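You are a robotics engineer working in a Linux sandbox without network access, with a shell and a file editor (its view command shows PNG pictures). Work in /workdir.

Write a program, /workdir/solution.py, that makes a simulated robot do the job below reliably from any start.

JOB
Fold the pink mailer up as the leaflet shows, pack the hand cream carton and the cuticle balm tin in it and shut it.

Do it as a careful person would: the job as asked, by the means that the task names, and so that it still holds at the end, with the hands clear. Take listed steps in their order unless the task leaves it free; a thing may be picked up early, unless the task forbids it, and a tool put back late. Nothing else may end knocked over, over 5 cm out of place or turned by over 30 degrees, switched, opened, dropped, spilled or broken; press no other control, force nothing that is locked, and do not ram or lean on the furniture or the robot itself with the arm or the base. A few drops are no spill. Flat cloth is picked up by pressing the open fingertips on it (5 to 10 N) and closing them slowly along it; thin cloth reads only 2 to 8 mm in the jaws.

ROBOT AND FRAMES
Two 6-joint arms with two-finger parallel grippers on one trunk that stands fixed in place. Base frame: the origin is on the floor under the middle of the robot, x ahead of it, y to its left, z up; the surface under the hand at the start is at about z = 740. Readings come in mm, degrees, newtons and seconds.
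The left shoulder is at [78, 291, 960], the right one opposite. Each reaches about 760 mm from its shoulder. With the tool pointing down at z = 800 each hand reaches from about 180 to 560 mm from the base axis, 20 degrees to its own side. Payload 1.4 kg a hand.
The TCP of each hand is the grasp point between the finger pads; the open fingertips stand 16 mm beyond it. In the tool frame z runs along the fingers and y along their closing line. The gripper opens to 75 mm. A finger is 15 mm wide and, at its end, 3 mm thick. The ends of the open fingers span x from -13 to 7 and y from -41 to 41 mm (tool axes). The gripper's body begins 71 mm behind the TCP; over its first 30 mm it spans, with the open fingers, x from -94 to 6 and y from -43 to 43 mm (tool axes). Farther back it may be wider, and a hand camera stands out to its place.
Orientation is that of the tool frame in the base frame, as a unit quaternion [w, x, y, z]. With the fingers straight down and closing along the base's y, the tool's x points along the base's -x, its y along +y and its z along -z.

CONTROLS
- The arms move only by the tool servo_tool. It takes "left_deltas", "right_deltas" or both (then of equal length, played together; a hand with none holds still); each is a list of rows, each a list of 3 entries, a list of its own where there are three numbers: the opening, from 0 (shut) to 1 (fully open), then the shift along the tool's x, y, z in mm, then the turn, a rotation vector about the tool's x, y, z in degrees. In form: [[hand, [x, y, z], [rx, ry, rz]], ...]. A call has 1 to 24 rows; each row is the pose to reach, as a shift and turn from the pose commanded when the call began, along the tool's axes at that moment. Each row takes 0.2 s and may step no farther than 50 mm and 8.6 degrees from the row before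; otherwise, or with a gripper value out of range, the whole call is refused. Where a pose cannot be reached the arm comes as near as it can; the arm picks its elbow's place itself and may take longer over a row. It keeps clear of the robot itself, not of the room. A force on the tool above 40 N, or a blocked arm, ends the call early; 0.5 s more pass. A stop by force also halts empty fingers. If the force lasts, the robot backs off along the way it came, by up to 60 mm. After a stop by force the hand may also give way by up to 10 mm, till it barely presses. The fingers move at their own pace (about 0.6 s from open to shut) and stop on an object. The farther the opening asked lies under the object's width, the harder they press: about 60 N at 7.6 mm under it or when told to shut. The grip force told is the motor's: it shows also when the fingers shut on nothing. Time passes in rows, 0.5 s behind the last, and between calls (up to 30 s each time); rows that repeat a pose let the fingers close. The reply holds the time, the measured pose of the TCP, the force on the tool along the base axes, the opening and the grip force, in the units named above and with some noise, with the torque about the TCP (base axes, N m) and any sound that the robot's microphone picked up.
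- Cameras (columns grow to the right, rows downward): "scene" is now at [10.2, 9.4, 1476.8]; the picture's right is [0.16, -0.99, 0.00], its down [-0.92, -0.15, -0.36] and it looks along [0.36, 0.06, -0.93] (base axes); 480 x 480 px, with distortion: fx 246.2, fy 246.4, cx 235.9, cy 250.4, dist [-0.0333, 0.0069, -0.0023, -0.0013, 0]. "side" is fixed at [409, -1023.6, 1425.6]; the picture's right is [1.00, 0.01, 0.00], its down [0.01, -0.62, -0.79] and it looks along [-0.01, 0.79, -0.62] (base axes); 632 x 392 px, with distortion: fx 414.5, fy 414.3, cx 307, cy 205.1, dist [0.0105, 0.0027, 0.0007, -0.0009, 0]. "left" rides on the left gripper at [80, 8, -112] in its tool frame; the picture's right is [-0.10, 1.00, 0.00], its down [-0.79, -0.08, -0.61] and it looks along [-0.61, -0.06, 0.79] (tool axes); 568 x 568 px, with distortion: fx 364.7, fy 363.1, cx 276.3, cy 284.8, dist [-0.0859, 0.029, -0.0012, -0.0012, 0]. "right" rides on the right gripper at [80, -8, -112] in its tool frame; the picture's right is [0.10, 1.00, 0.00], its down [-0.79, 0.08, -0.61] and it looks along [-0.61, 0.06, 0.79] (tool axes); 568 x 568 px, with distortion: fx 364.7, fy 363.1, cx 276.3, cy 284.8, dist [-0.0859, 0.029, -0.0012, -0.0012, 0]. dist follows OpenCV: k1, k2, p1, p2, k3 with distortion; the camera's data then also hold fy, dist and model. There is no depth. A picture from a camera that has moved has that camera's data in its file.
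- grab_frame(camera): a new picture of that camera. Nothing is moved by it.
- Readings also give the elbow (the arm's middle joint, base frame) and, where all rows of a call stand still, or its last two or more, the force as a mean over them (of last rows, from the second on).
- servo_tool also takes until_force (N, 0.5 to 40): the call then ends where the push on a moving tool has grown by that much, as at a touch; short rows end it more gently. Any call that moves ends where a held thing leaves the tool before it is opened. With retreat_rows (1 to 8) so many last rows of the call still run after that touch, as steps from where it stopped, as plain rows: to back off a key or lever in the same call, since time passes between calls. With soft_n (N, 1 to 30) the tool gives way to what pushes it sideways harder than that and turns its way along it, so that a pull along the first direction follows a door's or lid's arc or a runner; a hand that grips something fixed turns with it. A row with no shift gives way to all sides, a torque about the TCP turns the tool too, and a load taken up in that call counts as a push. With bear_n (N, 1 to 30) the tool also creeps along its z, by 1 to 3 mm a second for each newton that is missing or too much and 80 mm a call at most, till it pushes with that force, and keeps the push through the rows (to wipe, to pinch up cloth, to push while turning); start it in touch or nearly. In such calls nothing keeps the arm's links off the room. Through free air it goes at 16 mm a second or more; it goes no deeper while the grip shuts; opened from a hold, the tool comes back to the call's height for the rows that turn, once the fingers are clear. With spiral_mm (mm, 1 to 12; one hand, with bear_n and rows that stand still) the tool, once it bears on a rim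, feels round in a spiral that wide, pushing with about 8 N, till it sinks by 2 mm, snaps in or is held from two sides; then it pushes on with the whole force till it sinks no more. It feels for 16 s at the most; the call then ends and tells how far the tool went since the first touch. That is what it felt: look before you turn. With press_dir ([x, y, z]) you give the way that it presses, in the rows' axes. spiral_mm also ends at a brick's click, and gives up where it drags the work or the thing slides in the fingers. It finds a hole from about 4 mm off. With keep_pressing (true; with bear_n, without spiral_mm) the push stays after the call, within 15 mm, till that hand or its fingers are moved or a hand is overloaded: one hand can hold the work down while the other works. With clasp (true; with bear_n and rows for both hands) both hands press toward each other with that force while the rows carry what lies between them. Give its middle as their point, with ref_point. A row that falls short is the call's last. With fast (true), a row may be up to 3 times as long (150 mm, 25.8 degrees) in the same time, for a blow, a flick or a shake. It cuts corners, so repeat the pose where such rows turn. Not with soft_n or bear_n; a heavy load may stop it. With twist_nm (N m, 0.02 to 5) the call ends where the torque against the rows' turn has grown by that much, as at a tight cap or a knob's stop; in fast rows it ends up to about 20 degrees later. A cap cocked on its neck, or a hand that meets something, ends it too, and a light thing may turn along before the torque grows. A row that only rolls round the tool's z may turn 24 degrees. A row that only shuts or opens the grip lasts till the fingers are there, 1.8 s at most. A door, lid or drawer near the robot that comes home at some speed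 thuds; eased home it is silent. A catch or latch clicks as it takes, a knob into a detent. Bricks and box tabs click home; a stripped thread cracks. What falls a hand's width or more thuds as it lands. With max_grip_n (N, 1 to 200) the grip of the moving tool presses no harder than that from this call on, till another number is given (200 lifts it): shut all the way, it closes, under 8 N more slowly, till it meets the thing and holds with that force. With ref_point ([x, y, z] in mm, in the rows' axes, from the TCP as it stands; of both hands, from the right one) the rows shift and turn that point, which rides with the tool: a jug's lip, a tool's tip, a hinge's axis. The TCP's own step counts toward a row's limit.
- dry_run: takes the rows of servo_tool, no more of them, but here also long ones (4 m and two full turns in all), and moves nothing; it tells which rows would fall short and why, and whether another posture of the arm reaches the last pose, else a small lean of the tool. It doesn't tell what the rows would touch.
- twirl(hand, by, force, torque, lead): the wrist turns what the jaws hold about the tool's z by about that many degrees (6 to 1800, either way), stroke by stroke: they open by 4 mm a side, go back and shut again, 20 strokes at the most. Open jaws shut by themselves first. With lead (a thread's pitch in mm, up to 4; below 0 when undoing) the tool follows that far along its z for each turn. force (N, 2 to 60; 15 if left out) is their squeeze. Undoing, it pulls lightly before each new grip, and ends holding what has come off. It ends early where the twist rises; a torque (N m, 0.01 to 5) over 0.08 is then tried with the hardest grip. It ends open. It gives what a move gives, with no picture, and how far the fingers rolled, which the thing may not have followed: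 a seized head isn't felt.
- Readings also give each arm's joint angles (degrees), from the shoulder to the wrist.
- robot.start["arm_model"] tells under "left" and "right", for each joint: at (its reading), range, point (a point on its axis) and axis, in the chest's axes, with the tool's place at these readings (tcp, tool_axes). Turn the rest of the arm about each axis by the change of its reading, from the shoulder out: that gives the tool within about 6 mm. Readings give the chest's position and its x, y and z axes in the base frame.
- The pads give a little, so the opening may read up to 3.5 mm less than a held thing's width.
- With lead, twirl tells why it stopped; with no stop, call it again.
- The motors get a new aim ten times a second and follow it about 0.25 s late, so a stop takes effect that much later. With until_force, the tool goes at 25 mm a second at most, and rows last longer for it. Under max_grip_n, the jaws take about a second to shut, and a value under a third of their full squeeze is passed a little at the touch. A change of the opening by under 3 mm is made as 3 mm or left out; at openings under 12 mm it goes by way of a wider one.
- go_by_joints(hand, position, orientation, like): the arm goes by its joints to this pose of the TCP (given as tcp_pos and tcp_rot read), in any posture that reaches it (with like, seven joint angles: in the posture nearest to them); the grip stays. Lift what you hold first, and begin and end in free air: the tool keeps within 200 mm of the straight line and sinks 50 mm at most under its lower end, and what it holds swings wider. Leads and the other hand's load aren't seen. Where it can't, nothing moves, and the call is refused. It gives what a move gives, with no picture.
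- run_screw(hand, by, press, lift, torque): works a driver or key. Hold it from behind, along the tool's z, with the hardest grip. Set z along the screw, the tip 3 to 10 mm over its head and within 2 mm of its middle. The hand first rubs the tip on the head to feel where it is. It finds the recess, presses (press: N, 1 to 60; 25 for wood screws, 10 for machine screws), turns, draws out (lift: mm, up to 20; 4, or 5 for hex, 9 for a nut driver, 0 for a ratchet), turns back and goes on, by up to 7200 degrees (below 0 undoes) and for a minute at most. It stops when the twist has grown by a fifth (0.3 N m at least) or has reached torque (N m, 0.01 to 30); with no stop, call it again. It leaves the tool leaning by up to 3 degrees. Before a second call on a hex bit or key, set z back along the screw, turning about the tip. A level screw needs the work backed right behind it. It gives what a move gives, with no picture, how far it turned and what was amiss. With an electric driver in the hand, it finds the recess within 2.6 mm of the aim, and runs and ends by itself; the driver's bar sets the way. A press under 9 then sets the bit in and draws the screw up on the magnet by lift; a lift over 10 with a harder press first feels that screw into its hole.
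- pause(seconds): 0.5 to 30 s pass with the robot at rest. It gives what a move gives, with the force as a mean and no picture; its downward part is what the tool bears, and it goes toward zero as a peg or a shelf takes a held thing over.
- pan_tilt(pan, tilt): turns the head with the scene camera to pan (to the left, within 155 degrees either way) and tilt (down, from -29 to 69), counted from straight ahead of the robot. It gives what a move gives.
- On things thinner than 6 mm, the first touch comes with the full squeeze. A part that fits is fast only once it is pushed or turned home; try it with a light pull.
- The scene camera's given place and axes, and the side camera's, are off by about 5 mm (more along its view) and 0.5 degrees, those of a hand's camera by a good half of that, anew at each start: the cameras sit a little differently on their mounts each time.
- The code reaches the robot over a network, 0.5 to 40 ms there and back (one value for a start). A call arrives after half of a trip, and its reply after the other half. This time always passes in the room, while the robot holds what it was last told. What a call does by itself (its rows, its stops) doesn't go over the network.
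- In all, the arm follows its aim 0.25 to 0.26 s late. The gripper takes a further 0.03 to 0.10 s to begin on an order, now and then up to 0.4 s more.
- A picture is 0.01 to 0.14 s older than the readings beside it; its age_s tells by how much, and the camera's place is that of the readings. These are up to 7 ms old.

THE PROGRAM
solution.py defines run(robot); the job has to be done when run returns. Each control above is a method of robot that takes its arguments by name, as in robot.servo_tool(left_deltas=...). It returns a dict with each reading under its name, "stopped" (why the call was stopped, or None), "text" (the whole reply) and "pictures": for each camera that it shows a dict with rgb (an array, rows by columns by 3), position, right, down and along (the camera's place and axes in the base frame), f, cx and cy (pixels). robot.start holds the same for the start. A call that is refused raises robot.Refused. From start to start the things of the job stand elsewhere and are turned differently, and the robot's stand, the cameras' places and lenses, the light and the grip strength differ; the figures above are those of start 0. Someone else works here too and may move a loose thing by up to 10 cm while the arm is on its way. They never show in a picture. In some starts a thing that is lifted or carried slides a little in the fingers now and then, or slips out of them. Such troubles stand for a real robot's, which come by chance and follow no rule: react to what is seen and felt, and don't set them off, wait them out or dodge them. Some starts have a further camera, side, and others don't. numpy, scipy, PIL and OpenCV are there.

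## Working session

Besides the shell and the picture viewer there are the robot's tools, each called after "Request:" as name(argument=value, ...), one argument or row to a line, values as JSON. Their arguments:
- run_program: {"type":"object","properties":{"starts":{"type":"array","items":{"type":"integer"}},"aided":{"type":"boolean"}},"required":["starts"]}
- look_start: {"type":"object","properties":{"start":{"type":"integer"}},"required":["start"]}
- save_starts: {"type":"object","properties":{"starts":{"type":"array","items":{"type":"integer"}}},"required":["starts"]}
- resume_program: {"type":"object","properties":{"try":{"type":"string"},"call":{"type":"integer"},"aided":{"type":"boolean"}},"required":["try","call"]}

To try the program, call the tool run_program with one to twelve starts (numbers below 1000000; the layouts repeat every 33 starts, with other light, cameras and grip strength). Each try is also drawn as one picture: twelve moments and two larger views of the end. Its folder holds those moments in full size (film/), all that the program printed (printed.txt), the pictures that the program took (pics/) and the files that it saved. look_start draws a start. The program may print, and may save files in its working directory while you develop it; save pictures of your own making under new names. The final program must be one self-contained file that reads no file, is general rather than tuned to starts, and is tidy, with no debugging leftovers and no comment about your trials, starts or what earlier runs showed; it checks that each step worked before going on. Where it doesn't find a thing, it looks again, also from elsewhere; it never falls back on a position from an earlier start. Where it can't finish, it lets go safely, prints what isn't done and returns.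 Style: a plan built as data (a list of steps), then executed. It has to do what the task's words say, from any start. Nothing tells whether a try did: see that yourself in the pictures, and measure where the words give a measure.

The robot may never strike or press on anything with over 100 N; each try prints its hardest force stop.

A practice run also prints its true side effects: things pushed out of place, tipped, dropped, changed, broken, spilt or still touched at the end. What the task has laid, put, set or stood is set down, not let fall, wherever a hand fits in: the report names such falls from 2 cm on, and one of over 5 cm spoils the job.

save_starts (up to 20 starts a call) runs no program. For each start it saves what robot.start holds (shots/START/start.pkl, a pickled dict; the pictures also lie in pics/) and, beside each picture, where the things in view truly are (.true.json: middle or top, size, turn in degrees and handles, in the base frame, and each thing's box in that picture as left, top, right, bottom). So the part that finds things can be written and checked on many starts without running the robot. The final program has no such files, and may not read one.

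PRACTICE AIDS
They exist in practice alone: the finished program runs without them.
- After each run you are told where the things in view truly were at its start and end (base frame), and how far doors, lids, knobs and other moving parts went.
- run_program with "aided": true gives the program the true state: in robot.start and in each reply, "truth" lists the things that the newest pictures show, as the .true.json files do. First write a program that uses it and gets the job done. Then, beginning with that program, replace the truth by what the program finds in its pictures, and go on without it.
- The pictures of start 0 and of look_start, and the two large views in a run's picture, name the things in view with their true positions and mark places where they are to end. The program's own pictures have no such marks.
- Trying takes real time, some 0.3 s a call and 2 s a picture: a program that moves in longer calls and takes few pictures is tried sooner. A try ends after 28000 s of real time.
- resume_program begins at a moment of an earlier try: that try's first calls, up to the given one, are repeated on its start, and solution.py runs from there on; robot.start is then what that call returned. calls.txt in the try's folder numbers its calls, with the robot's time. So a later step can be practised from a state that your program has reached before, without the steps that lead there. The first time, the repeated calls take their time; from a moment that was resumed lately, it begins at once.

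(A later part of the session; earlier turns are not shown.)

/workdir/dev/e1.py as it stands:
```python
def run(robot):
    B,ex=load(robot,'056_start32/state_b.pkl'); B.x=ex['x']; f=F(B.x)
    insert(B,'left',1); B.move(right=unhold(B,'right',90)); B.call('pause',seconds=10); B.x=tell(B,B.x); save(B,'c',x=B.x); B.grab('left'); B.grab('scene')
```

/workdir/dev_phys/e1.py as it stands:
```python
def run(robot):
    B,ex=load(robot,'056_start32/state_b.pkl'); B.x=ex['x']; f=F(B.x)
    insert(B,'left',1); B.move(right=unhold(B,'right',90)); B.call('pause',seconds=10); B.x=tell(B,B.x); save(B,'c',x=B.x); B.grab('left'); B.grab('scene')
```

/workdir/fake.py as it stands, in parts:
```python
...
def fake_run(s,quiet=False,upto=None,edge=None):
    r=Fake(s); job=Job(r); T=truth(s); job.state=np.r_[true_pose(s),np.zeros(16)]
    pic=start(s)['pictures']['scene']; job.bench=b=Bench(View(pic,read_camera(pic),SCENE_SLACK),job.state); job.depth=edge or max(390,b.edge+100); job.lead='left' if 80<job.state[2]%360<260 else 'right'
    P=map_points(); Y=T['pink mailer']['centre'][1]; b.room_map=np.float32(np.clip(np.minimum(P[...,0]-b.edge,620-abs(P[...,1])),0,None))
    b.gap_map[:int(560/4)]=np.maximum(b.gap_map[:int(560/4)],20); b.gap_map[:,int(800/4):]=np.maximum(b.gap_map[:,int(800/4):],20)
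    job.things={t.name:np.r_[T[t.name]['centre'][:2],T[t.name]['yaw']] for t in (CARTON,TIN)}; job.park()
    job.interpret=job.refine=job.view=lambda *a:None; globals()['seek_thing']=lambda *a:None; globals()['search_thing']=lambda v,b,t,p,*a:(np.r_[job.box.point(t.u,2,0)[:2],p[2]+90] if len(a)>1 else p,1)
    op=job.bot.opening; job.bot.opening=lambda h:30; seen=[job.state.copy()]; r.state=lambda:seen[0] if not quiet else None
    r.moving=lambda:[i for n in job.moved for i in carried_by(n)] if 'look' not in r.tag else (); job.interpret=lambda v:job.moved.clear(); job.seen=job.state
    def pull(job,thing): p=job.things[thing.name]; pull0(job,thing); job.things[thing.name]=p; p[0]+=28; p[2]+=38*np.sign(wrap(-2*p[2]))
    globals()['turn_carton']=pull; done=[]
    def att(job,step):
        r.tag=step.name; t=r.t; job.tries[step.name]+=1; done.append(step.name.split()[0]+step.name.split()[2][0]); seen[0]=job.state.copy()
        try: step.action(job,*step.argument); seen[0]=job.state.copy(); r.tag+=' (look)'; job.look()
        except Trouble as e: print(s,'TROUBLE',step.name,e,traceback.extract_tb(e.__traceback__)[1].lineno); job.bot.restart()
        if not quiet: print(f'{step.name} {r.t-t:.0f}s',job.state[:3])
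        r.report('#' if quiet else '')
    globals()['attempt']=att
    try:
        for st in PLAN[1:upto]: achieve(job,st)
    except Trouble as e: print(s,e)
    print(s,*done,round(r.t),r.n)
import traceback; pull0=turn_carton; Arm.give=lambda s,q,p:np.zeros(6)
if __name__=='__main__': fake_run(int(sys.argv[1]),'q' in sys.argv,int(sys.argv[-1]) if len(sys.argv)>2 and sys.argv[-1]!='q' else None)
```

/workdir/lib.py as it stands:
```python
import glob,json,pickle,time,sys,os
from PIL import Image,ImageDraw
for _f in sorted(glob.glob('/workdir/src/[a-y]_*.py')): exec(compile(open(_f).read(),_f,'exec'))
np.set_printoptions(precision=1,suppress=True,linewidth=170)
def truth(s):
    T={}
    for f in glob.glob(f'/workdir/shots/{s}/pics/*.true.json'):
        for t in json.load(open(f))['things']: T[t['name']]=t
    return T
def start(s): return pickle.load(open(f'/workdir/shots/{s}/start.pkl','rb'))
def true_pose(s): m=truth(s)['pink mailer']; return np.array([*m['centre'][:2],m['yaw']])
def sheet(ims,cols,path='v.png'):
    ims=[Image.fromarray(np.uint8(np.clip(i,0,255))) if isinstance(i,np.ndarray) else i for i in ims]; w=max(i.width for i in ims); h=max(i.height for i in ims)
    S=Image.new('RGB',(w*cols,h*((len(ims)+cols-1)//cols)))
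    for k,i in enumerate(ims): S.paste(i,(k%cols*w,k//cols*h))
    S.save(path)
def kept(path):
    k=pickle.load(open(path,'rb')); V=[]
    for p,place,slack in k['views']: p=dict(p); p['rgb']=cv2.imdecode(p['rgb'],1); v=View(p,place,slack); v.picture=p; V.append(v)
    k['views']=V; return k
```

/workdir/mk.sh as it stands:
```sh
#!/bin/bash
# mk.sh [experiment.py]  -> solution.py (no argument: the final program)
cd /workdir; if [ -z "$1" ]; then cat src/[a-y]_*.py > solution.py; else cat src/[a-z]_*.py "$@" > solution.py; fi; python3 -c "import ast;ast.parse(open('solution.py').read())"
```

```bash
cd /workdir && cat src/c_motion.py src/y_plan.py
```

```text
# ========================================================================================================= motion

# A waypoint of the fingertips. What is left out stays as it is. push is the force (and torque) that the hand is to
# exert there, rows the least number of rows to take, and free makes the arm go there by its joints.
Way = namedtuple('Way', 'tip tool width push rows free', defaults=(None, None, None, None, 1, False))
NO_PUSH = np.zeros(3)


class Bot:
    """Moves the fingertips along waypoints, making up for the joints' softness and friction."""

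    def __init__(self, robot):
        self.robot, self.readings = robot, dict(robot.start)
        self.arm = {hand: Arm(robot.start, hand) for hand in HANDS}
        self.width = {hand: min(75, self.opening(hand)) for hand in HANDS}
        self.sent, self.sent_q, self.aim, self.aim_q, self.loaded_q, self.push, self.sense = ({} for _ in range(7))
        self.clicks, self.carrying = 0, None
        for hand in HANDS:
            self.sent[hand], self.sent_q[hand] = read_pose(self.readings, hand), self.joints(hand)
            self.take_over(hand)

    def take_over(self, hand):
        """Plan on from where the hand is."""
        self.aim_q[hand] = self.loaded_q[hand] = self.joints(hand)
        self.aim[hand], self.push[hand], self.sense[hand] = self.tip(hand), np.zeros(6), np.zeros(6)

    def rebase(self, hand):
        """Command the pose where the hand is. Rows count from the commanded pose, which a stop leaves unknown."""
        self.sent[hand], self.sent_q[hand] = read_pose(self.readings, hand), self.joints(hand)
        with suppress(Trouble):
            self.call('go_by_joints', hand=hand, position=self.readings[hand + '_tcp_pos'],
                      orientation=self.readings[hand + '_tcp_rot'], like=self.readings[hand + '_joint angles'])

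    def restart(self, hands=HANDS):
        for hand in hands:
            self.rebase(hand)
            self.take_over(hand)

    def call(self, control, **arguments):
        try:
            reply = getattr(self.robot, control)(**arguments)
        except self.robot.Refused as refusal:
            raise Trouble(f'{control} was refused: {refusal}')
        self.readings.update(reply)
        self.clicks += reply['text'].count('click')
        return reply

    def wait(self, seconds):
        self.call('pause', seconds=seconds)

    def opening(self, hand):
        return self.readings[hand + '_gripper_width']

    def joints(self, hand):
        """The joint angles, made finer than their readings by the TCP's pose."""
        rough = np.array(self.readings[hand + '_joint angles'])[JOINTS]
        return self.arm[hand].inverse(*read_pose(self.readings, hand), rough, margin=-5)[0]

    def posture(self, hand):
        q = self.joints(hand)
        return q, np.clip((self.sent_q[hand] - q)[0] / .15, -1, 1)

    def tip(self, hand):
        p, tool = self.arm[hand].true_chain(*self.posture(hand))[:2]
        return p + tool @ TIP, tool

    def via(self, hand, tip, tool, width=None):
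        """A waypoint in free air, where the tool may lean as the wrist needs, and keep farther off the shoulder."""
        arm = self.arm[hand]
        for shift in range(0, 70 if arm.reach(tip) < 280 else 1, 10):
            moved = tip + shift * arm.outward(tip)
            leaned = arm.eased(moved, tool)
            if arm.solve(moved - 5 * arm.outward(tip), leaned) is not None:
                break
        return Way(moved, leaned, width, NO_PUSH, free=True)

    def move(self, paths, step=30, grip=None):
        """Follow a list of waypoints with each hand named, side by side, in rows of at most `step` mm."""
        saved = [dict(d) for d in (self.aim, self.aim_q, self.loaded_q, self.push, self.sense, self.width)]
        rows = {hand: [] for hand in paths}
        try:
            for k in range(max(map(len, paths.values()))):
                ways = {hand: self.completed(hand, path[k] if k < len(path) else Way()) for hand, path in paths.items()}
                count = max(self.rows_needed(hand, way, step) for hand, way in ways.items())
                for hand, way in ways.items():
                    rows[hand] += self.rows_to(hand, way, count)
        except Trouble:
            self.aim, self.aim_q, self.loaded_q, self.push, self.sense, self.width = saved
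            raise
        self.send(rows, **({} if grip is None else {'max_grip_n': grip}))

    def completed(self, hand, way):
        now = (*self.aim[hand], self.width[hand], self.push[hand])
        tip, tool, width, push = (old if new is None else new for old, new in zip(now, way))
        return way._replace(tip=tip, tool=tool, width=width, push=np.r_[push, np.zeros(6 - len(push))])

    def landing(self, hand, way):
        """Whether the fingertips come down close to the table, so that they have to slow down."""
        return way.tip[2] < min(TABLE + 15, self.aim[hand][0][2] - 8)

    def rows_needed(self, hand, way, step):
        tip, tool = self.aim[hand]
        motion = max(length(way.tip - tip) / step, angle_between(tool, way.tool) / min(6, step / 3))
        motion = 1 + 2 * motion if self.landing(hand, way) else motion
        return max(way.rows, int(np.ceil(motion + length((way.push - self.push[hand])[:3]) / 5 - 1e-6)))

    def rows_to(self, hand, way, count):
        arm, rows = self.arm[hand], []
        (tip, tool), first, width, push = self.aim[hand], self.aim_q[hand], self.width[hand], self.push[hand]
        last = arm.solve(way.tip, way.tool) if way.free else first
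        for t in 1 - np.linspace(1, 0, count + 1)[1:] ** (2 if self.landing(hand, way) else 1):
            aim = tip + (way.tip - tip) * t, tool @ from_rotvec(t * to_rotvec(tool.T @ way.tool))
            q = arm.between(first, last, t) if way.free and last is not None else arm.solve(*aim, self.aim_q[hand])
            if q is None or last is None:
                raise Trouble(f'the {hand} hand cannot reach {way.tip.round()}')
            self.width[hand], self.push[hand] = width + (way.width - width) * t, push + (way.push - push) * t
            loaded = q + arm.give(q, self.push[hand])
            self.sense[hand] = np.clip(self.sense[hand] + (loaded - self.loaded_q[hand]) / .25, -1, 1)
            self.aim[hand], self.aim_q[hand], self.loaded_q[hand] = aim, q, loaded
            rows.append((arm.clip(loaded + BIAS + TRAIL * self.sense[hand]), self.width[hand]))
        return rows

    def within_limits(self, rows):
        """The rows, split where they step farther than servo_tool allows."""
        out, last = {hand: [] for hand in rows}, dict(self.sent_q)
        for row in zip(*rows.values()):
            ends = [(self.arm[hand].pose(last[hand]), self.arm[hand].pose(q)) for hand, (q, _) in zip(rows, row)]
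            parts = 1 + int(max(max(length(a[0] - b[0]) / 46, angle_between(a[1], b[1]) / 8) for a, b in ends))
            for hand, (q, width) in zip(rows, row):
                out[hand] += [(last[hand] + (q - last[hand]) * k / parts, width) for k in range(1, parts + 1)]
                last[hand] = q
        return out

    def deltas(self, hand, rows):
        """The rows as servo_tool takes them."""
        (tcp, tool), deltas = self.sent[hand], []
        for q, width in rows:
            self.sent[hand], self.sent_q[hand] = self.arm[hand].pose(q), q
            deltas.append([float(np.clip(width / 75, 0, 1)), ((self.sent[hand][0] - tcp) @ tool).tolist(),
                           np.degrees(to_rotvec(tool.T @ self.sent[hand][1])).tolist()])
        return deltas

    def send(self, rows, stops=3, **options):
        """Send rows of (joint angles, opening). A few stops that are part of the work do not end the move: those
        where a grip eases off a flap, and those where a hand that is to bear on something gets no farther."""
        while any(rows.values()):
            rows = self.within_limits(rows)
            deltas = {hand + '_deltas': self.deltas(hand, rows[hand][:24]) for hand in rows}
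            reply, done = self.call('servo_tool', **deltas, **options), min(24, *map(len, rows.values()))
            stop = reply['stopped'] or ''
            eased = 'left the tool' in stop
            bearing_on = 'blocked' in stop and any(hand in stop and self.push[hand].any() for hand in HANDS)
            if stop and (self.carrying or not stops or not (eased or bearing_on)):
                self.restart()
                raise Trouble(stop)
            for hand, short in re.findall(r'(left|right) hand out of reach.*?: rows? ([\d, -]+)', reply['text']):
                if hand in rows and str(done) in re.findall(r'\d+', short):
                    self.restart([hand])
                    raise Trouble(f'the {hand} hand fell short of its pose')
            if stop:
                done, stops = min([done, *map(int, re.findall(r'in row (\d+)', reply['text']))]) - eased, stops - 1
            rows = {hand: hand_rows[done:] for hand, hand_rows in rows.items()}
            if stop:
                self.resume([hand for hand in HANDS if not rows.get(hand) and self.push[hand].any()], stops)

    def resume(self, holding, stops):
        """After a stop, which slackens both hands, make those that hold the box bear down again, a little less."""
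        rows = {hand: [(q, self.width[hand]) for q in np.linspace(self.joints(hand), self.sent_q[hand], 8)[1:-1]]
                for hand in holding}
        for hand in HANDS:
            self.rebase(hand)
        self.send(rows, stops)

    def settle(self, hand):
        """Nudge the joints that friction has left short of their aim."""
        for _ in range(4):
            if length(self.tip(hand)[0] - self.aim[hand][0]) < 1.2:
                return
            q, lag = self.posture(hand)
            error, pull = self.aim_q[hand] - q, self.sent_q[hand] - q - BIAS
            error[0] += lag * self.arm[hand].cal[12]
            lead = np.where(error * pull > 0, np.maximum(np.abs(pull), .7 * FRICTION), .8 * FRICTION) * np.sign(error)
            off = np.abs(error) > [.08, .1, .12, .2, .2, .4]
            self.sense[hand] = np.where(off, np.sign(error), self.sense[hand])
            self.send({hand: [(np.where(off, q + error + lead + BIAS, self.sent_q[hand]), self.width[hand])]})


# ============================================================================================================ plan

# A step is tried till it is done, at most `tries` times; before each try, the steps that it needs are seen to.
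Step = namedtuple('Step', 'name action argument done tries needs', defaults=((),))
LIFTED, EAR_IN, PACK_TILT = 23, 70, 35


def at_least(least):
    return lambda job: all(job.angle(name) >= angle for name, angle in least.items())


def build_plan():
    aside = tuple(f'put the {thing.name} aside' for thing in (CARTON, TIN))
    sideways, facing = (*aside, 'lay the blank sideways'), (*aside, 'turn the box to face the robot')
    plan = [Step('find the blank and calibrate', Job.calibrate, (), lambda job: job.bench is not None, 3)]
    plan += [Step(name, put_aside, (thing,), partial(ready, thing=thing), 12) for name, thing in zip(aside, (CARTON, TIN))]
    plan += [
        Step(sideways[-1], drag_blank, (), lambda job: off_pose(job, sideways_pose(job)) < 1, 10, aside),
        Step('lift the front wall', lift_front, (), at_least({'front': LIFTED}), 6, sideways),
        Step('lift the tuck flap', lift_tuck, (), at_least({'tuck': LIFTED}), 6, aside),
        Step('raise the back wall', raise_back, (), at_least({'back': 33}), 4, aside),
        Step('fold the front and the back wall up', fold_walls, (), at_least({'front': 72, 'back': 72}), 4, aside),
        Step(facing[-1], carry_box, (), lambda job: off_pose(job, facing_pose(job)) < 1 + (job.angle('left inner') > 8), 10, aside)]
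    plan += [Step(f'lift the {hand} side', lift_side, (hand,), at_least({f'{hand} inner': LIFTED}), 6, facing) for hand in HANDS]
    plan += [Step(f'fold the {hand} ears in', fold_ears, (hand,),
                  at_least({f'{hand} front ear': EAR_IN, f'{hand} back ear': EAR_IN}), 4, facing) for hand in HANDS]
    plan += [Step('set the walls upright', nudge_walls, ('left',),
                  lambda job: min(job.angle('front'), job.angle('back')) > 84 - 8 * job.tries['set the walls upright'], 3, facing)]
    plan += [Step(f'raise the {hand} side', raise_side, (hand,), at_least({f'{hand} outer': 35}), 4, facing) for hand in HANDS]
    plan += [Step(f'roll the {hand} side in', roll_side, (hand,), partial(side_locked, hand=hand), 4,
                  (*facing, f'fold the {hand} ears in', f'raise the {hand} side')) for hand in HANDS]
    plan += [Step(f'pack the {thing.name}', pack, (thing,), partial(packed, thing=thing), 6, facing) for thing in (CARTON, TIN)]
    plan += [Step(f'fold the {hand} wing', fold_wing, (hand,), at_least({f'{hand} wing': 86}), 4, facing) for hand in HANDS]
    plan += [Step('fold the tuck flap', fold_tuck, ('left',), at_least({'tuck': 56}), 4, facing),
             Step('bend the lid forwards', bend_lid, ('left',), at_least({'lid': 28}), 5, facing),
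             Step('shut the lid', shut_lid, ('left',), shut, 4,
                  (*facing, 'fold the tuck flap', 'bend the lid forwards'))]
    return plan


PLAN = build_plan()


def back_off(job):
    """Let go and draw the hands back out of the work."""
    bot = job.bot
    if bot.carrying and bot.opening(bot.carrying.hand) > 15:
        with suppress(Trouble):
            put_back(bot)
    bot.carrying = None
    for hand in sorted(HANDS, key=lambda hand: -bot.tip(hand)[0][2]):
        tip, tool = bot.tip(hand)
        width = min(75, bot.opening(hand) + 20) if bot.opening(hand) > 1.5 or tip[2] > TABLE + 90 else 0
        ways = [Way(tip, tool, width, NO_PUSH, 3), Way(tip - 50 * tool[:, 2]),
                bot.via(hand, tip - 50 * tool[:, 2] + 80 * UP, tool)]
        for way in ways if tip[2] < TABLE + 185 or bot.opening(hand) < 70 else []:
            with suppress(Trouble):
                bot.move({hand: [way]}, step=20)


def attempt(job, step):
    job.tries[step.name] += 1
    try:
        step.action(job, *step.argument)
    except Trouble as trouble:
        print(f'{step.name}: {trouble}')
        back_off(job)
    if job.bench is not None:
        try:
            job.look()
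        except Trouble as trouble:
            print(f'after "{step.name}": {trouble}')
            back_off(job)
            job.look_again()


def achieve(job, step):
    while not step.done(job):
        if job.tries[step.name] >= step.tries:
            raise Trouble(f'could not {step.name}')
        for need in (other for other in PLAN if other.name in step.needs):
            achieve(job, need)
        attempt(job, step)


def run(robot):
    job, undone = Job(robot), list(PLAN)
    try:
        while undone:
            achieve(job, undone[0])
            undone.pop(0)
    except Exception as trouble:
        print(f'Stopped: {trouble}. Not done: {"; ".join(step.name for step in undone)}.')
        back_off(job)
    with suppress(Trouble):
        job.park()
```

```bash
cd /workdir && python3 - <<'E'
s=open('fake.py').read()
s=s.replace("globals()['turn_carton']=pull; done=[]","globals()['turn_carton']=pull; done=[]\n    def seat(bot,*a): seat0(bot,*a); bot.clicks+=2\n    globals()['seat_tabs']=seat")
s=s.replace("import traceback; pull0=turn_carton;","import traceback; pull0=turn_carton; seat0=seat_tabs;")
open('fake.py','w').write(s)
E
./mk.sh && for s in 27 4 0; do python3 fake.py $s q; done; cat src/j_pack.py
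```

```text
27 could not put the hand cream carton aside
27 puth puth puth puth puth puth puth puth puth puth puth puth 26 45
4 puth putc layb liftf liftf liftt liftt raiseb foldf turnb turnb liftl liftl liftr liftr foldl foldr setw raisel raiser rolll rollr packh packc foldl foldr foldt bendl shutl 981 526
0 puth putc layb layb liftf liftf liftt liftt raiseb foldf turnb turnb liftl liftl liftr liftr foldl foldr setw raisel raiser rolll rollr packh packc foldl foldr foldt bendl shutl 994 532
# ========================================================================================================= packing

def tilted(direction, tilt):
    """The tool with its jaws across that direction and its tip leading along it."""
    return tool_axes(heading(direction) * sin(tilt) - UP * cos(tilt), -heading(direction))


def can_stand(arm, point, tool):
    """Whether the hand can come down on that point, and go up from it."""
    postures = (arm.solve(point + z * UP + out * arm.outward(point), tool) for z, out in ((0, -5), (45, -5), (45, 3), (0, 3)))
    return all(q is not None and q[3] < 85 and abs(q[5]) < 112 for q in postures)


def hand_for(pose):
    return 'left' if pose[1] > 0 else 'right'


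Grasp = namedtuple('Grasp', 'direction tilt short')     # short is how far before the thing's middle it is taken
Load = namedtuple('Load', 'hand thing tip tool')        # what a hand carries, and the pose in which it took it


def grasps(job, thing, tilts, shorts=(0,)):
    """The ways in which the nearer hand can take the thing."""
    pose = job.things[thing.name]
    arm, point = job.bot.arm[hand_for(pose)], frame_at(pose).origin
    outward = bearing(arm.outward(point))
    directions = (pose[2], pose[2] + 180) if thing is CARTON else outward + np.array([0, -45, 45, -90, 90])
    directions = sorted(directions, key=lambda direction: abs(wrap(direction - outward)))
    return (Grasp(direction, tilt, short) for short, tilt, direction in product(shorts, tilts, directions)
            if can_stand(arm, point - short * heading(direction), tilted(direction, tilt)))


def from_work(job, points):
    """How far points lie from the way that the mailer's middle has yet to go."""
    way = np.r_[np.linspace(job.box.point(*MIDDLE)[:2], [job.depth, 0], 12), [[job.depth + 105, 0]]]
    return np.linalg.norm(np.asarray(points)[..., None, :2] - way, axis=-1).min(-1)


def in_box(job, thing):
    if thing.name not in job.things or not side_locked(job, 'left'):
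        return False
    u, v, _ = job.box.local(frame_at(job.things[thing.name]).origin)
    return abs(u) < SIDE_WALL and abs(v) < WALL


def packed(job, thing):
    return thing.name in job.packed


def ready(job, thing):
    """Whether the thing is in the box, or lies out of the way where it can be taken as the box needs it."""
    return packed(job, thing) or in_box(job, thing) or (
        thing.name in job.things and from_work(job, job.things[thing.name]) > 325
        and any(grasps(job, thing, [PACK_TILT])))


def look_into_box(job, hand, thing):
    """The thing's pose on the box's floor, and how well the hand's camera sees it there from above."""
    box, k = job.box, SIDE[hand]
    job.bot.move({hand: [job.bot.via(hand, box.point(k * 10, -45, 135), box.tool([0, .15, -1], [k, 0, 0]), 75)]})
    return search_thing(job.refine(hand), job.bench, thing, job.state[:3], 75, CARD)


def look_at(job, hand, thing, pose):
    """The thing's pose on the bench near this one, and how well the hand's camera sees it there from above."""
    arm, point = job.bot.arm[hand], frame_at(pose).origin
    for roll, lean in product((0, 45, -45, 90, -90), (0, -15)):
        tool = arm.eased(point + 100 * UP, arm.radial(point, lean) @ turn(UP, roll))
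        if all(arm.solve(point - far * tool[:, 2] - 8 * arm.outward(point), tool) is not None for far in (90, 130)):
            break
    job.bot.move({hand: [job.bot.via(hand, point - 110 * tool[:, 2], tool, 75)]})
    return search_thing(job.view(hand), job.bench, thing, pose, 120)


def sight_thing(job, hand, thing):
    """Take the thing's pose from close by."""
    inside, pose = in_box(job, thing), job.things.pop(thing.name)
    seen, score = look_into_box(job, hand, thing) if inside else look_at(job, hand, thing, pose)
    if score < .4:
        raise Trouble(f'the {thing.name} is not where it was seen')
    job.things[thing.name] = seen
    if length(seen[:2] - pose[:2]) > 22:
        raise Trouble(f'the {thing.name} lies elsewhere than it was seen')
    return seen


def seek_thing(job, thing):
    """Look for the thing with the scene camera, then in the box, then all over the bench with the hands' cameras."""
    def sightings():
        job.park()
        yield search_bench(job.view('scene'), job.bench, thing)
        if side_locked(job, 'left'):
            yield look_into_box(job, 'left', thing)
        for hand in HANDS:
            for y, roll in product((480, 260), (0, 85, -85)):
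                point = np.array([350, -SIDE[hand] * y, TABLE + 270])
                tool = job.bot.arm[hand].radial(point, 0) @ turn(UP, roll)
                job.bot.move({hand: [job.bot.via(hand, point, tool, 75)]})
                yield search_bench(job.view(hand), job.bench, thing)
            job.park([hand])

    pose = next((pose for pose, score in sightings() if score > .45), None)
    if pose is None:
        raise Trouble(f'the {thing.name} is not in sight')
    job.things[thing.name] = pose


def pick(job, thing, direction, tilt, short):
    """Feel for the ground beside the thing and take it by its sides; gives the hand and its height in the grip."""
    bot, hand = job.bot, hand_for(job.things[thing.name])
    pose = sight_thing(job, hand, thing)
    if thing is CARTON:
        direction += wrap(2 * (pose[2] - direction)) / 2
    point, tool = frame_at(pose).origin - short * heading(direction), tilted(direction, tilt)
    bot.move({hand: [bot.via(hand, point + 115 * UP - 45 * heading(direction), tool, min(75, thing.width + 26)),
                     bot.via(hand, point + 78 * UP, tool)]})
    for z in (32, 16):
        bot.move({hand: [Way(point + z * UP, tool, rows=2)]})
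        bot.settle(hand)
    bot.move({hand: [Way(point + 2 * UP, push=-2.5 * UP), Way(rows=2)]})
    touch = bot.tip(hand)[0][2] - TABLE
    bot.move({hand: [Way(point + (touch + 3) * UP, push=NO_PUSH), Way(width=0, rows=6)]}, grip=25)
    if not 15 < bot.opening(hand) < thing.width + 4:
        raise Trouble(f'the grip missed the {thing.name}')
    del job.things[thing.name]
    bot.carrying = Load(hand, thing, *bot.aim[hand])
    return hand, bot.tip(hand)[0][2] - TABLE - touch + 4


def set_down(bot, point, spare):
    """Lower the load till it stands, with the fingertips at that point, and let it go."""
    hand, thing = bot.carrying[:2]
    bot.move({hand: [Way(point + 12 * UP)]}, step=20)
    bot.settle(hand)
    bot.move({hand: [Way(point, push=-2 * UP, rows=3), Way()]})
    bot.carrying = None
    bot.move({hand: [Way(width=thing.width + spare, push=NO_PUSH, rows=3), Way(point + 32 * UP)]}, step=25)


def put_back(bot):
    """Set the load down where it was taken."""
    hand, _, tip, tool = bot.carrying
    here = bot.tip(hand)[0]
    high = np.r_[here[:2], max(here[2], TABLE + 90)]
    bot.move({hand: [Way(high, push=NO_PUSH), Way(tip + 85 * UP, tool, free=True)]}, step=20)
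    set_down(bot, tip, 8)


def waiting_place(job, thing, tilt):
    """A bare spot out of the way, and a direction, in which the thing can be set down and taken again."""
    hand = hand_for(job.things[thing.name])
    arm, points = job.bot.arm[hand], map_points()[::5, ::5].reshape(-1, 3)
    others = [pose[:2] for name, pose in job.things.items() if name != thing.name] + [np.zeros(2)]
    points = points[(job.bench.room(points) > 65) & (job.bench.gap(points) > 130) & (from_work(job, points) > 360)
                    & (np.linalg.norm(points[:, None, :2] - others, axis=2).min(1) > 140)]
    for point in sorted(points, key=lambda p: length(p[:2] - [390, -SIDE[hand] * 400]))[:30]:
        for direction in bearing(arm.outward(point)) + np.array([0, -45, 45, -90, 90]):
            if all(can_stand(arm, point, tilted(direction, t)) for t in (tilt, PACK_TILT)):
                return point, direction
    raise Trouble(f'there is no place for the {thing.name}')


def far_reaching(arm, point):
    """The tool, tilted no more than the arm needs to bring the fingertips to that point."""
    for tilt in (35, 45, 50, 55, 10, -20):
        tool = tilted(bearing(arm.outward(point)), tilt)
        if arm.solve(point + 5 * arm.outward(point), tool) is not None:
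            return tool
    raise Trouble(f'{point.round()} is out of reach')


def draw_nearer(job, thing):
    """Slide a thing that lies too far off towards the arm, under the fingertips."""
    bot, hand = job.bot, hand_for(job.things[thing.name])
    top = frame_at(sight_thing(job, hand, thing)).point(0, 0, thing.height)
    tool, out = far_reaching(bot.arm[hand], top), bot.arm[hand].outward(top)
    bot.move({hand: [bot.via(hand, top + 50 * UP, tool, 0), Way(top + 6 * out + 25 * UP, tool)]})
    del job.things[thing.name]
    bot.settle(hand)
    bot.move({hand: press(top + 6 * out + 4 * UP, tool, 5) + [Way(top - 55 * out + 4 * UP, push=-5 * UP - 3 * out)]},
             step=15)
    bot.move({hand: rise(bot, hand, 60)})


def turn_carton(job, thing):
    """Push one end of a carton that lies crosswise, so that it turns to point at the arm."""
    bot, hand = job.bot, hand_for(job.things[thing.name])
    arm, point = bot.arm[hand], frame_at(job.things[thing.name]).origin
    outward, tool = bearing(arm.outward(point)), far_reaching(arm, point + 48 * arm.outward(point) + 11 * UP)
    pose = sight_thing(job, hand, thing)
    askew = wrap(2 * (pose[2] - outward)) / 2
    pivot, last = frame_at(pose).origin - 40 * heading(outward + askew), askew - np.sign(askew) * 38
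    path = [pivot + turn(UP, outward + angle) @ [72, np.sign(askew) * gap, 11]
            for angle, gap in ((askew, 45), (askew, 21), ((askew + last) / 2, 21), (last, 21), (last, 35))]
    bot.move({hand: [bot.via(hand, path[0] + 60 * UP, tool, 0), Way(path[0] + 30 * UP, tool), Way(path[0] + 4 * UP)]})
    del job.things[thing.name]
    bot.settle(hand)
    bot.move({hand: [Way(p) for p in path[1:]] + [Way(path[-1] + 40 * UP), bot.via(hand, point + 130 * UP, tool)]}, step=12)


def put_aside(job, thing):
    """Move the thing out of the mailer's way, to where it can be taken later."""
    if thing.name not in job.things:
        return seek_thing(job, thing)
    grasp = next(grasps(job, thing, (20, 35, 5, 45, -10, -25, 50), (0, 28) if thing is CARTON else (0,)), None)
    if grasp is None:
        pose = job.things[thing.name]
        far = job.bot.arm[hand_for(pose)].reach(frame_at(pose).origin) > 630
        (turn_carton if thing is CARTON and not far else draw_nearer)(job, thing)
        return seek_thing(job, thing)
    point, direction = waiting_place(job, thing, grasp.tilt)
    hand, z = pick(job, thing, *grasp)
    bot, tool, tip = job.bot, tilted(direction, grasp.tilt), point - grasp.short * heading(direction) + z * UP
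    bot.move({hand: [Way(bot.aim[hand][0] + 15 * UP), Way(tip + 15 * UP, tool, free=True)]}, step=20)
    set_down(bot, tip, 20)
    pose, score = look_at(job, hand, thing, np.r_[point[:2], direction])
    if score > .4:
        job.things[thing.name] = pose


def pack(job, thing):
    """Take the thing over the wall and set it on the box's floor, clear of where the wings and the tuck flap go."""
    bot, box, along, inside = job.bot, job.box, job.state[2] + 90, in_box(job, thing)
    hand, z = pick(job, thing, *(Grasp(along, PACK_TILT, 0) if inside else next(grasps(job, thing, [PACK_TILT]))))
    tip, tool = bot.aim[hand][0], tilted(along, PACK_TILT)
    if inside:
        bot.move({hand: [Way(tip + 12 * UP), Way(box.point(thing.u, 2, z + 15), tool)]}, step=15)
    else:
        bot.move({hand: [Way(tip + 35 * UP), Way(box.point(SIDE[hand] * 175, -60, z + 90), tool, free=True),
                         Way(box.point(thing.u, -60, z + 90))]})
        job.refine(hand)
        box = job.box
        bot.move({hand: [Way(box.point(thing.u, -30, z + 82)), Way(box.point(thing.u, 1, z + 75), rows=3)]})
        bot.settle(hand)
    set_down(bot, box.point(thing.u, 3, z + CARD), 8)
    bot.move({hand: [Way(box.point(thing.u, -5, 80)), Way(box.point(thing.u, -50, 120))]}, step=25)
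    pose, score = look_into_box(job, hand, thing)
    if score > .4:
        u, v, _ = np.transpose([job.box.local(frame_at(pose).point(*corner, 0)) for corner in thing.outline])
        if np.abs(u).max() < 78 and v.min() > -50 and v.max() < 60:
            job.packed.add(thing.name)
        else:
            job.things[thing.name] = pose
```

```bash
cd /workdir && cat e1.py && ./mk.sh e1.py && cat src/z_dev.py | head -140 && cat lg.sh
```

```text
D.subst=False
# ---- dev hooks
import pickle,os,time,traceback,sys,glob,gzip
np.set_printoptions(precision=1,suppress=True,linewidth=200)
class D: calls=0; T={}; fresh={}; off=None; out=None; top=None; depth=0; subst=True; stop=None; skip=None
def log(*a):
    D.out=D.out or open('log.txt','w'); print(D.calls,*a,file=D.out,flush=True)
_call=Bot.call
def call(self,control,**kw):
    before={h:read_pose(self.readings,h) for h in HANDS}
    try: r=_call(self,control,**kw)
    except Trouble as e: log('  !! REFUSED',e); raise
    finally: D.calls+=1
    for h in HANDS:
        if h+'_deltas' in kw and (self.push[h].any() or r['stopped']) and length(self.sent[h][0]-before[h][0])>45:
            now=read_pose(self.readings,h); print(D.calls,h,'B' if 'blocked' in (r['stopped'] or '') else 'S' if r['stopped'] else '-','rows',len(kw[h+'_deltas']),'cmd %.0f'%length(kw[h+'_deltas'][-1][1]),'moved %.0f'%length(now[0]-before[h][0]),'lag %.0f %.0f'%(length(self.sent[h][0]-now[0]),angle_between(self.sent[h][1],now[1])),'F %.0f'%length(r[h+'_wrist_force']),self.sent_q[h]-self.joints(h),file=open('push.txt','a'))
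    if control=='go_by_joints' and length(read_pose(self.readings,kw['hand'])[0]-kw['position'])>3: log('  !! rebase moved',kw['hand'],read_pose(self.readings,kw['hand'])[0]-kw['position'])
    for t in r.get('truth',[]) if control=='grab_frame' else []: D.T[t['name']]=t; D.fresh[t['name']]=D.calls
    odd=[l for l in r['text'].split('\n') if l and not l.startswith(('t:','left_','right_','chest','head','left joints','right joints','stops so','picture','left camera','right camera'))]
    if control!='grab_frame' and (odd or r['stopped']): log('  !!',[o[:170] for o in odd])
    return r
Bot.call=call
def zipped(p):
    p=dict(p); p['rgb']=cv2.imencode('.png',p['rgb'])[1]; return p
_vinit=View.__init__
def vinit(self,picture,place,slack): _vinit(self,picture,place,slack); self.picture=picture
View.__init__=vinit
def keep(tag,views,**extra):
    pickle.dump(dict(views=[(zipped(v.picture),v.place,v.slack) for v in views],T=dict(D.T),fresh=dict(D.fresh),calls=D.calls,off=D.off,**extra),open(f'k{D.calls:04d}_{tag}.pkl','wb'))
def true_name(n):
    w=n.split(); return 'pink mailer '+({'front':'front wall','back':'back wall','lid':'lid','tuck':'tuck flap'}.get(n) or w[0]+' '+{'outer':'outer wall','top':'wall top','inner':'inner wall','wing':'lid wing'}.get(w[1],' '.join(w[1:])))
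def to_cal(t):
    p=np.array([*t['centre'][:2],t['yaw']],float)
    if D.off is None: return p
    a,b=D.off; return np.r_[b[:2]+turn(UP,b[2]-a[2])[:2,:2]@(p[:2]-a[:2]),p[2]+b[2]-a[2]]
def true_state(like,age=4):
    if 'pink mailer' not in D.T: return None
    x=np.r_[to_cal(D.T['pink mailer']),[D.T[true_name(n)]['now'] if D.fresh.get(true_name(n),-99)>=D.calls-age else np.nan for n in CREASES]]
    x[2]=like[2]+wrap(x[2]-like[2]); return x
SHORT=[''.join(w[0] for w in n.split()).upper() if ' ' in n else n for n in CREASES]
def show(x,t=None):
    if t is None: return f'{x[:3]} '+' '.join(f'{n}={a:.0f}' for n,a in zip(SHORT,x[3:]) if a>2.5)
    return f'{t[:3]} err{x[:3]-t[:3]} '+' '.join(f'{n}={b:.0f}'+(f'({a-b:+.0f})' if abs(a-b)>2.5 else '') if b==b else f'{n}~{a:.0f}' for n,a,b in zip(SHORT,x[3:],t[3:]) if a>2.5 or b>2.5)
_calibrate=Job.calibrate
def calibrate(self):
    _calibrate(self)
    if 'pink mailer' in D.T: D.off=(to_cal(D.T['pink mailer']),self.state[:3].copy()); D.off[0][2]=D.off[1][2]+wrap(D.off[0][2]-D.off[1][2]); log('offset',D.off[1]-D.off[0])
    log('blank',self.state[:3],'edge',self.bench.edge,'lead',self.lead,things(self))
def things(job): return ' '.join(f"{t.name[-6:]} {job.things.get(t.name)}"+(f" true {to_cal(D.T[t.name])}" if t.name in D.T else '') for t in (CARTON,TIN))
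PLAN[0]=PLAN[0]._replace(action=calibrate)
_interpret=Job.interpret
def interpret(self,views,*a):
    prior,moved,c=self.state.copy(),set(self.moved),time.process_time(); t=true_state(prior); keep('look',views,fixed=set(self.fixed),seen=self.seen.copy(),prior=prior,moved=moved,true=t,things=dict(self.things))
    try: _interpret(self,views,*a); bad=None
    except Trouble as e: bad=e
    log(f'  look {time.process_time()-c:.1f}s',bad or '',show(self.state,t))
    if t is not None and D.subst:
        e=np.nan_to_num(self.state-t)
        for h in HANDS: e[SLOT[h+' inner']]+=e[SLOT[h+' top']]; e[SLOT[h+' top']]=0
        e=np.abs(e); wrong=e>np.r_[9,9,3,np.full(len(CREASES),12)]
        if bad or wrong.any(): log('  SUBST',[n for n,w in zip(['x','y','yaw']+SHORT,wrong) if w]); self.state=np.where(np.isnan(t),self.state,t); self.moved=set(); self.seen=self.state.copy()
    elif bad: raise bad
    elif t is not None and np.abs(np.nan_to_num(self.state-t)[:2]).max()>6: log('  POSE WRONG')
Job.interpret=interpret
_refine=Job.refine
def refine(self,hand,*a):
    prior=self.state.copy(); got=[]; view=self.view; self.view=lambda c:got.append(view(c)) or got[-1]
    try: return _refine(self,hand,*a)
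    finally: del self.view; t=true_state(prior,1); keep('refine',got,prior=prior,true=t); log('  refine',hand,self.state[:3]-prior[:3],'' if t is None else f'err {self.state[:3]-t[:3]}')
Job.refine=refine
_search=search_thing
def search_thing(view,bench,thing,pose,*a):
    p,s=_search(view,bench,thing,pose,*a); log('  thing',thing.name[-6:],p,f'{s:.2f}','err %s'%(p-to_cal(D.T[thing.name])) if thing.name in D.T else '')
    if view.focal[0]>300: keep('thing',[view],name=thing.name,pose=pose,args=a)
    return p,s
def dump(job):
    b=job.bot; return dict(job={k:v for k,v in vars(job).items() if k not in('bot','bench')},bench=job.bench and vars(job.bench),bot={k:v for k,v in vars(b).items() if k not in('robot','arm','readings')},
        readings={k:v for k,v in b.readings.items() if k not in('pictures','truth')},arm={h:vars(a) for h,a in b.arm.items()},D={k:getattr(D,k) for k in('calls','T','fresh','off','top')})
def undump(job,s,robot):
    vars(job).update(seen=s['job']['state'].copy(),lid_home=False,fixed=set()); vars(job).update(s['job']); job.packed=set(getattr(job,'packed',())); job.bench=Bench.__new__(Bench); vars(job.bench).update(s['bench']); job.bot=b=Bot.__new__(Bot); vars(b).update(s['bot']); b.robot=robot; b.readings=s['readings']; b.arm={}
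    for h in HANDS: b.arm[h]=Arm.__new__(Arm); vars(b.arm[h]).update(s['arm'][h])
    for k,v in s['D'].items(): setattr(D,k,v)
def tag(r): return f"{r['t']:.1f}_{r['left_tcp_pos'][0]:.1f}_{r['right_tcp_pos'][1]:.1f}"
_init=Job.__init__
def init(self,robot):
    if robot.start['t']==0: return _init(self,robot)
    me=np.float64(tag(robot.start).split('_')); f=min(sorted(glob.glob('/workdir/runs/*/s0*.gz'))[::-1],key=lambda f:length(np.float64(os.path.basename(f)[:-3].split('_')[1:])-me)); log(me); undump(self,pickle.load(gzip.open(f)),robot); D.skip=D.top; log('resumed',f); self.bot.readings.update(robot.start); self.bot.restart(); resumed(self)
def resumed(job): pass
Job.__init__=init
class Halt(BaseException): pass
_achieve=achieve
def achieve(job,step):
    if D.skip and D.skip!=step.name: return
    D.skip=None
    if not D.depth:
        D.top=step.name
        if D.stop and step.name.startswith(D.stop): save(job); raise Halt
    D.depth+=1
    try: _achieve(job,step)
    finally: D.depth-=1
def save(job):
    if job.bench: pickle.dump(dump(job),gzip.open(f's{D.calls:04d}_{tag(job.bot.readings)}.gz','wb',1))
_attempt=attempt
def attempt(job,step):
    save(job); log('STEP',step.name,f"t={job.bot.readings['t']:.0f}")
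    try: _attempt(job,step)
    except Trouble: raise
    except Exception: log(traceback.format_exc()); raise
_print=print
def print(*a,**k):
    if 'file' not in k: log('PRINT',*a)
    _print(*a,**k)
_run=run
def run(robot):
    try: _run(robot); log('END')
    except Halt: log('HALT')
    except Exception: log(traceback.format_exc()); raise
D.trace=0; D.job=None; D.cams=()
def loc(p): return frame_at(D.tx).local(p)
def trace(bot,r,hands,note=''):
    for c in D.cams: r=bot.call('grab_frame',camera=c)
    for t in r.get('truth',[]): D.T[t['name']]=t; D.fresh[t['name']]=D.calls
    x=true_state(D.job.state,len(D.cams)); D.tx=x
    log('   >',note,x[:3],' '.join(f'{n}={a:.0f}' for n,a in zip(SHORT,x[3:]) if abs(a)>2.5),'|',*[f"{h[0]}{loc(bot.tip(h)[0]).round()} d{(bot.tip(h)[0]-bot.arm[h].pose(bot.sent_q[h])[0]-bot.arm[h].pose(bot.sent_q[h])[1]@TIP-(bot.tip(h)[0]-read_pose(bot.readings,h)[0]-read_pose(bot.readings,h)[1]@TIP))@D.job.box.axes} w{bot.opening(h):.0f}".replace('. ',' ').replace('.]',']') for h in hands])
_send=Bot.send
def send(self,rows,*a,**o):
    if not D.trace or not rows: return _send(self,rows,*a,**o)
    for k in range(0,max(map(len,rows.values())),D.trace):
        try: _send(self,{h:r[k:k+D.trace] for h,r in rows.items()},*a,**o)
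        finally: trace(self,self.readings,[h for h in HANDS if self.tip(h)[0][2]<TABLE+190])
Bot.send=send
D.traced={}
_attempt2=attempt
def attempt(job,step):
    D.job=job; D.trace=next((v for k,v in D.traced.items() if step.name.startswith(k)),0); _attempt2(job,step)
#!/bin/bash
# lg.sh RUN[_startS] [from-pattern] [to-pattern] : compact logs
for d in $(ls -d runs/$1 runs/$1_start* 2>/dev/null); do echo "== $d"; python3 - $d/log.txt "${2:-STEP}" "${3:-XXXX}" <<'P'
import sys,re
on=False; out=''; last={}
def brief(m):
    n,v,e=m.group(1),int(m.group(3)),m.group(4)
    if n in last and abs(last[n]-v)<4 and (not e or abs(int(e[1:-1]))<6): return ''
    last[n]=v; return m.group(0)
for l in open(sys.argv[1]):
    l=l.rstrip(); on=on or re.search(sys.argv[2],l)
    if not on: continue
    if re.search(sys.argv[3],l): break
    if 'refine' in l:
        m=re.search(r'err \[(.*)\]',l)
        if m and max(abs(float(x)) for x in m.group(1).split())<3.5: continue
    if '  thing ' in l:
        m=re.search(r'thing (.*) \[.*\] (\S+) err \[(.*)\]',l)
        if m: e=[float(x) for x in m.group(3).split()]; l=f'{m.group(1)[-3:]}{m.group(2)}/{(e[0]**2+e[1]**2)**.5:.0f}'
    if '  !! ' in l: l=re.sub(r'\(the readings are.*|; the commanded pose.*|approached as far as the arm can: |the force on the tool passed its limit at |stopped in ','',l)
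    if 'PRINT' in l:
        if 'stopped in row' in l: continue
        l=l[:130]
    if 'STEP' in l: out+='\n'+re.sub(r'\b(the|STEP|and) | t=\d+','',l)+':'
    elif ' look ' in l:
        l=re.sub(r' (\w+)([=~])(-?\d+)(\([-+]\d+\))?',brief,l); m=re.search(r' err\[(.*?)\]',l)
        if m and max(abs(float(x)) for x in m.group(1).split())<2.5: l=l.replace(m.group(0),'')
        l=re.sub(r'\[([^\]]*)\]',lambda m:'['+' '.join(f'{float(x):.0f}' for x in m.group(1).split())+']',l)
        out+=re.sub(r'\s+',' ',re.sub(r'^\d+\s+look \S+s',' ',l))
    else: out+=('\n' if '>' in l else ' ')+re.sub(r'\s+',' ',l)[:220].replace('[ ','[')
print(out)
P
done
```

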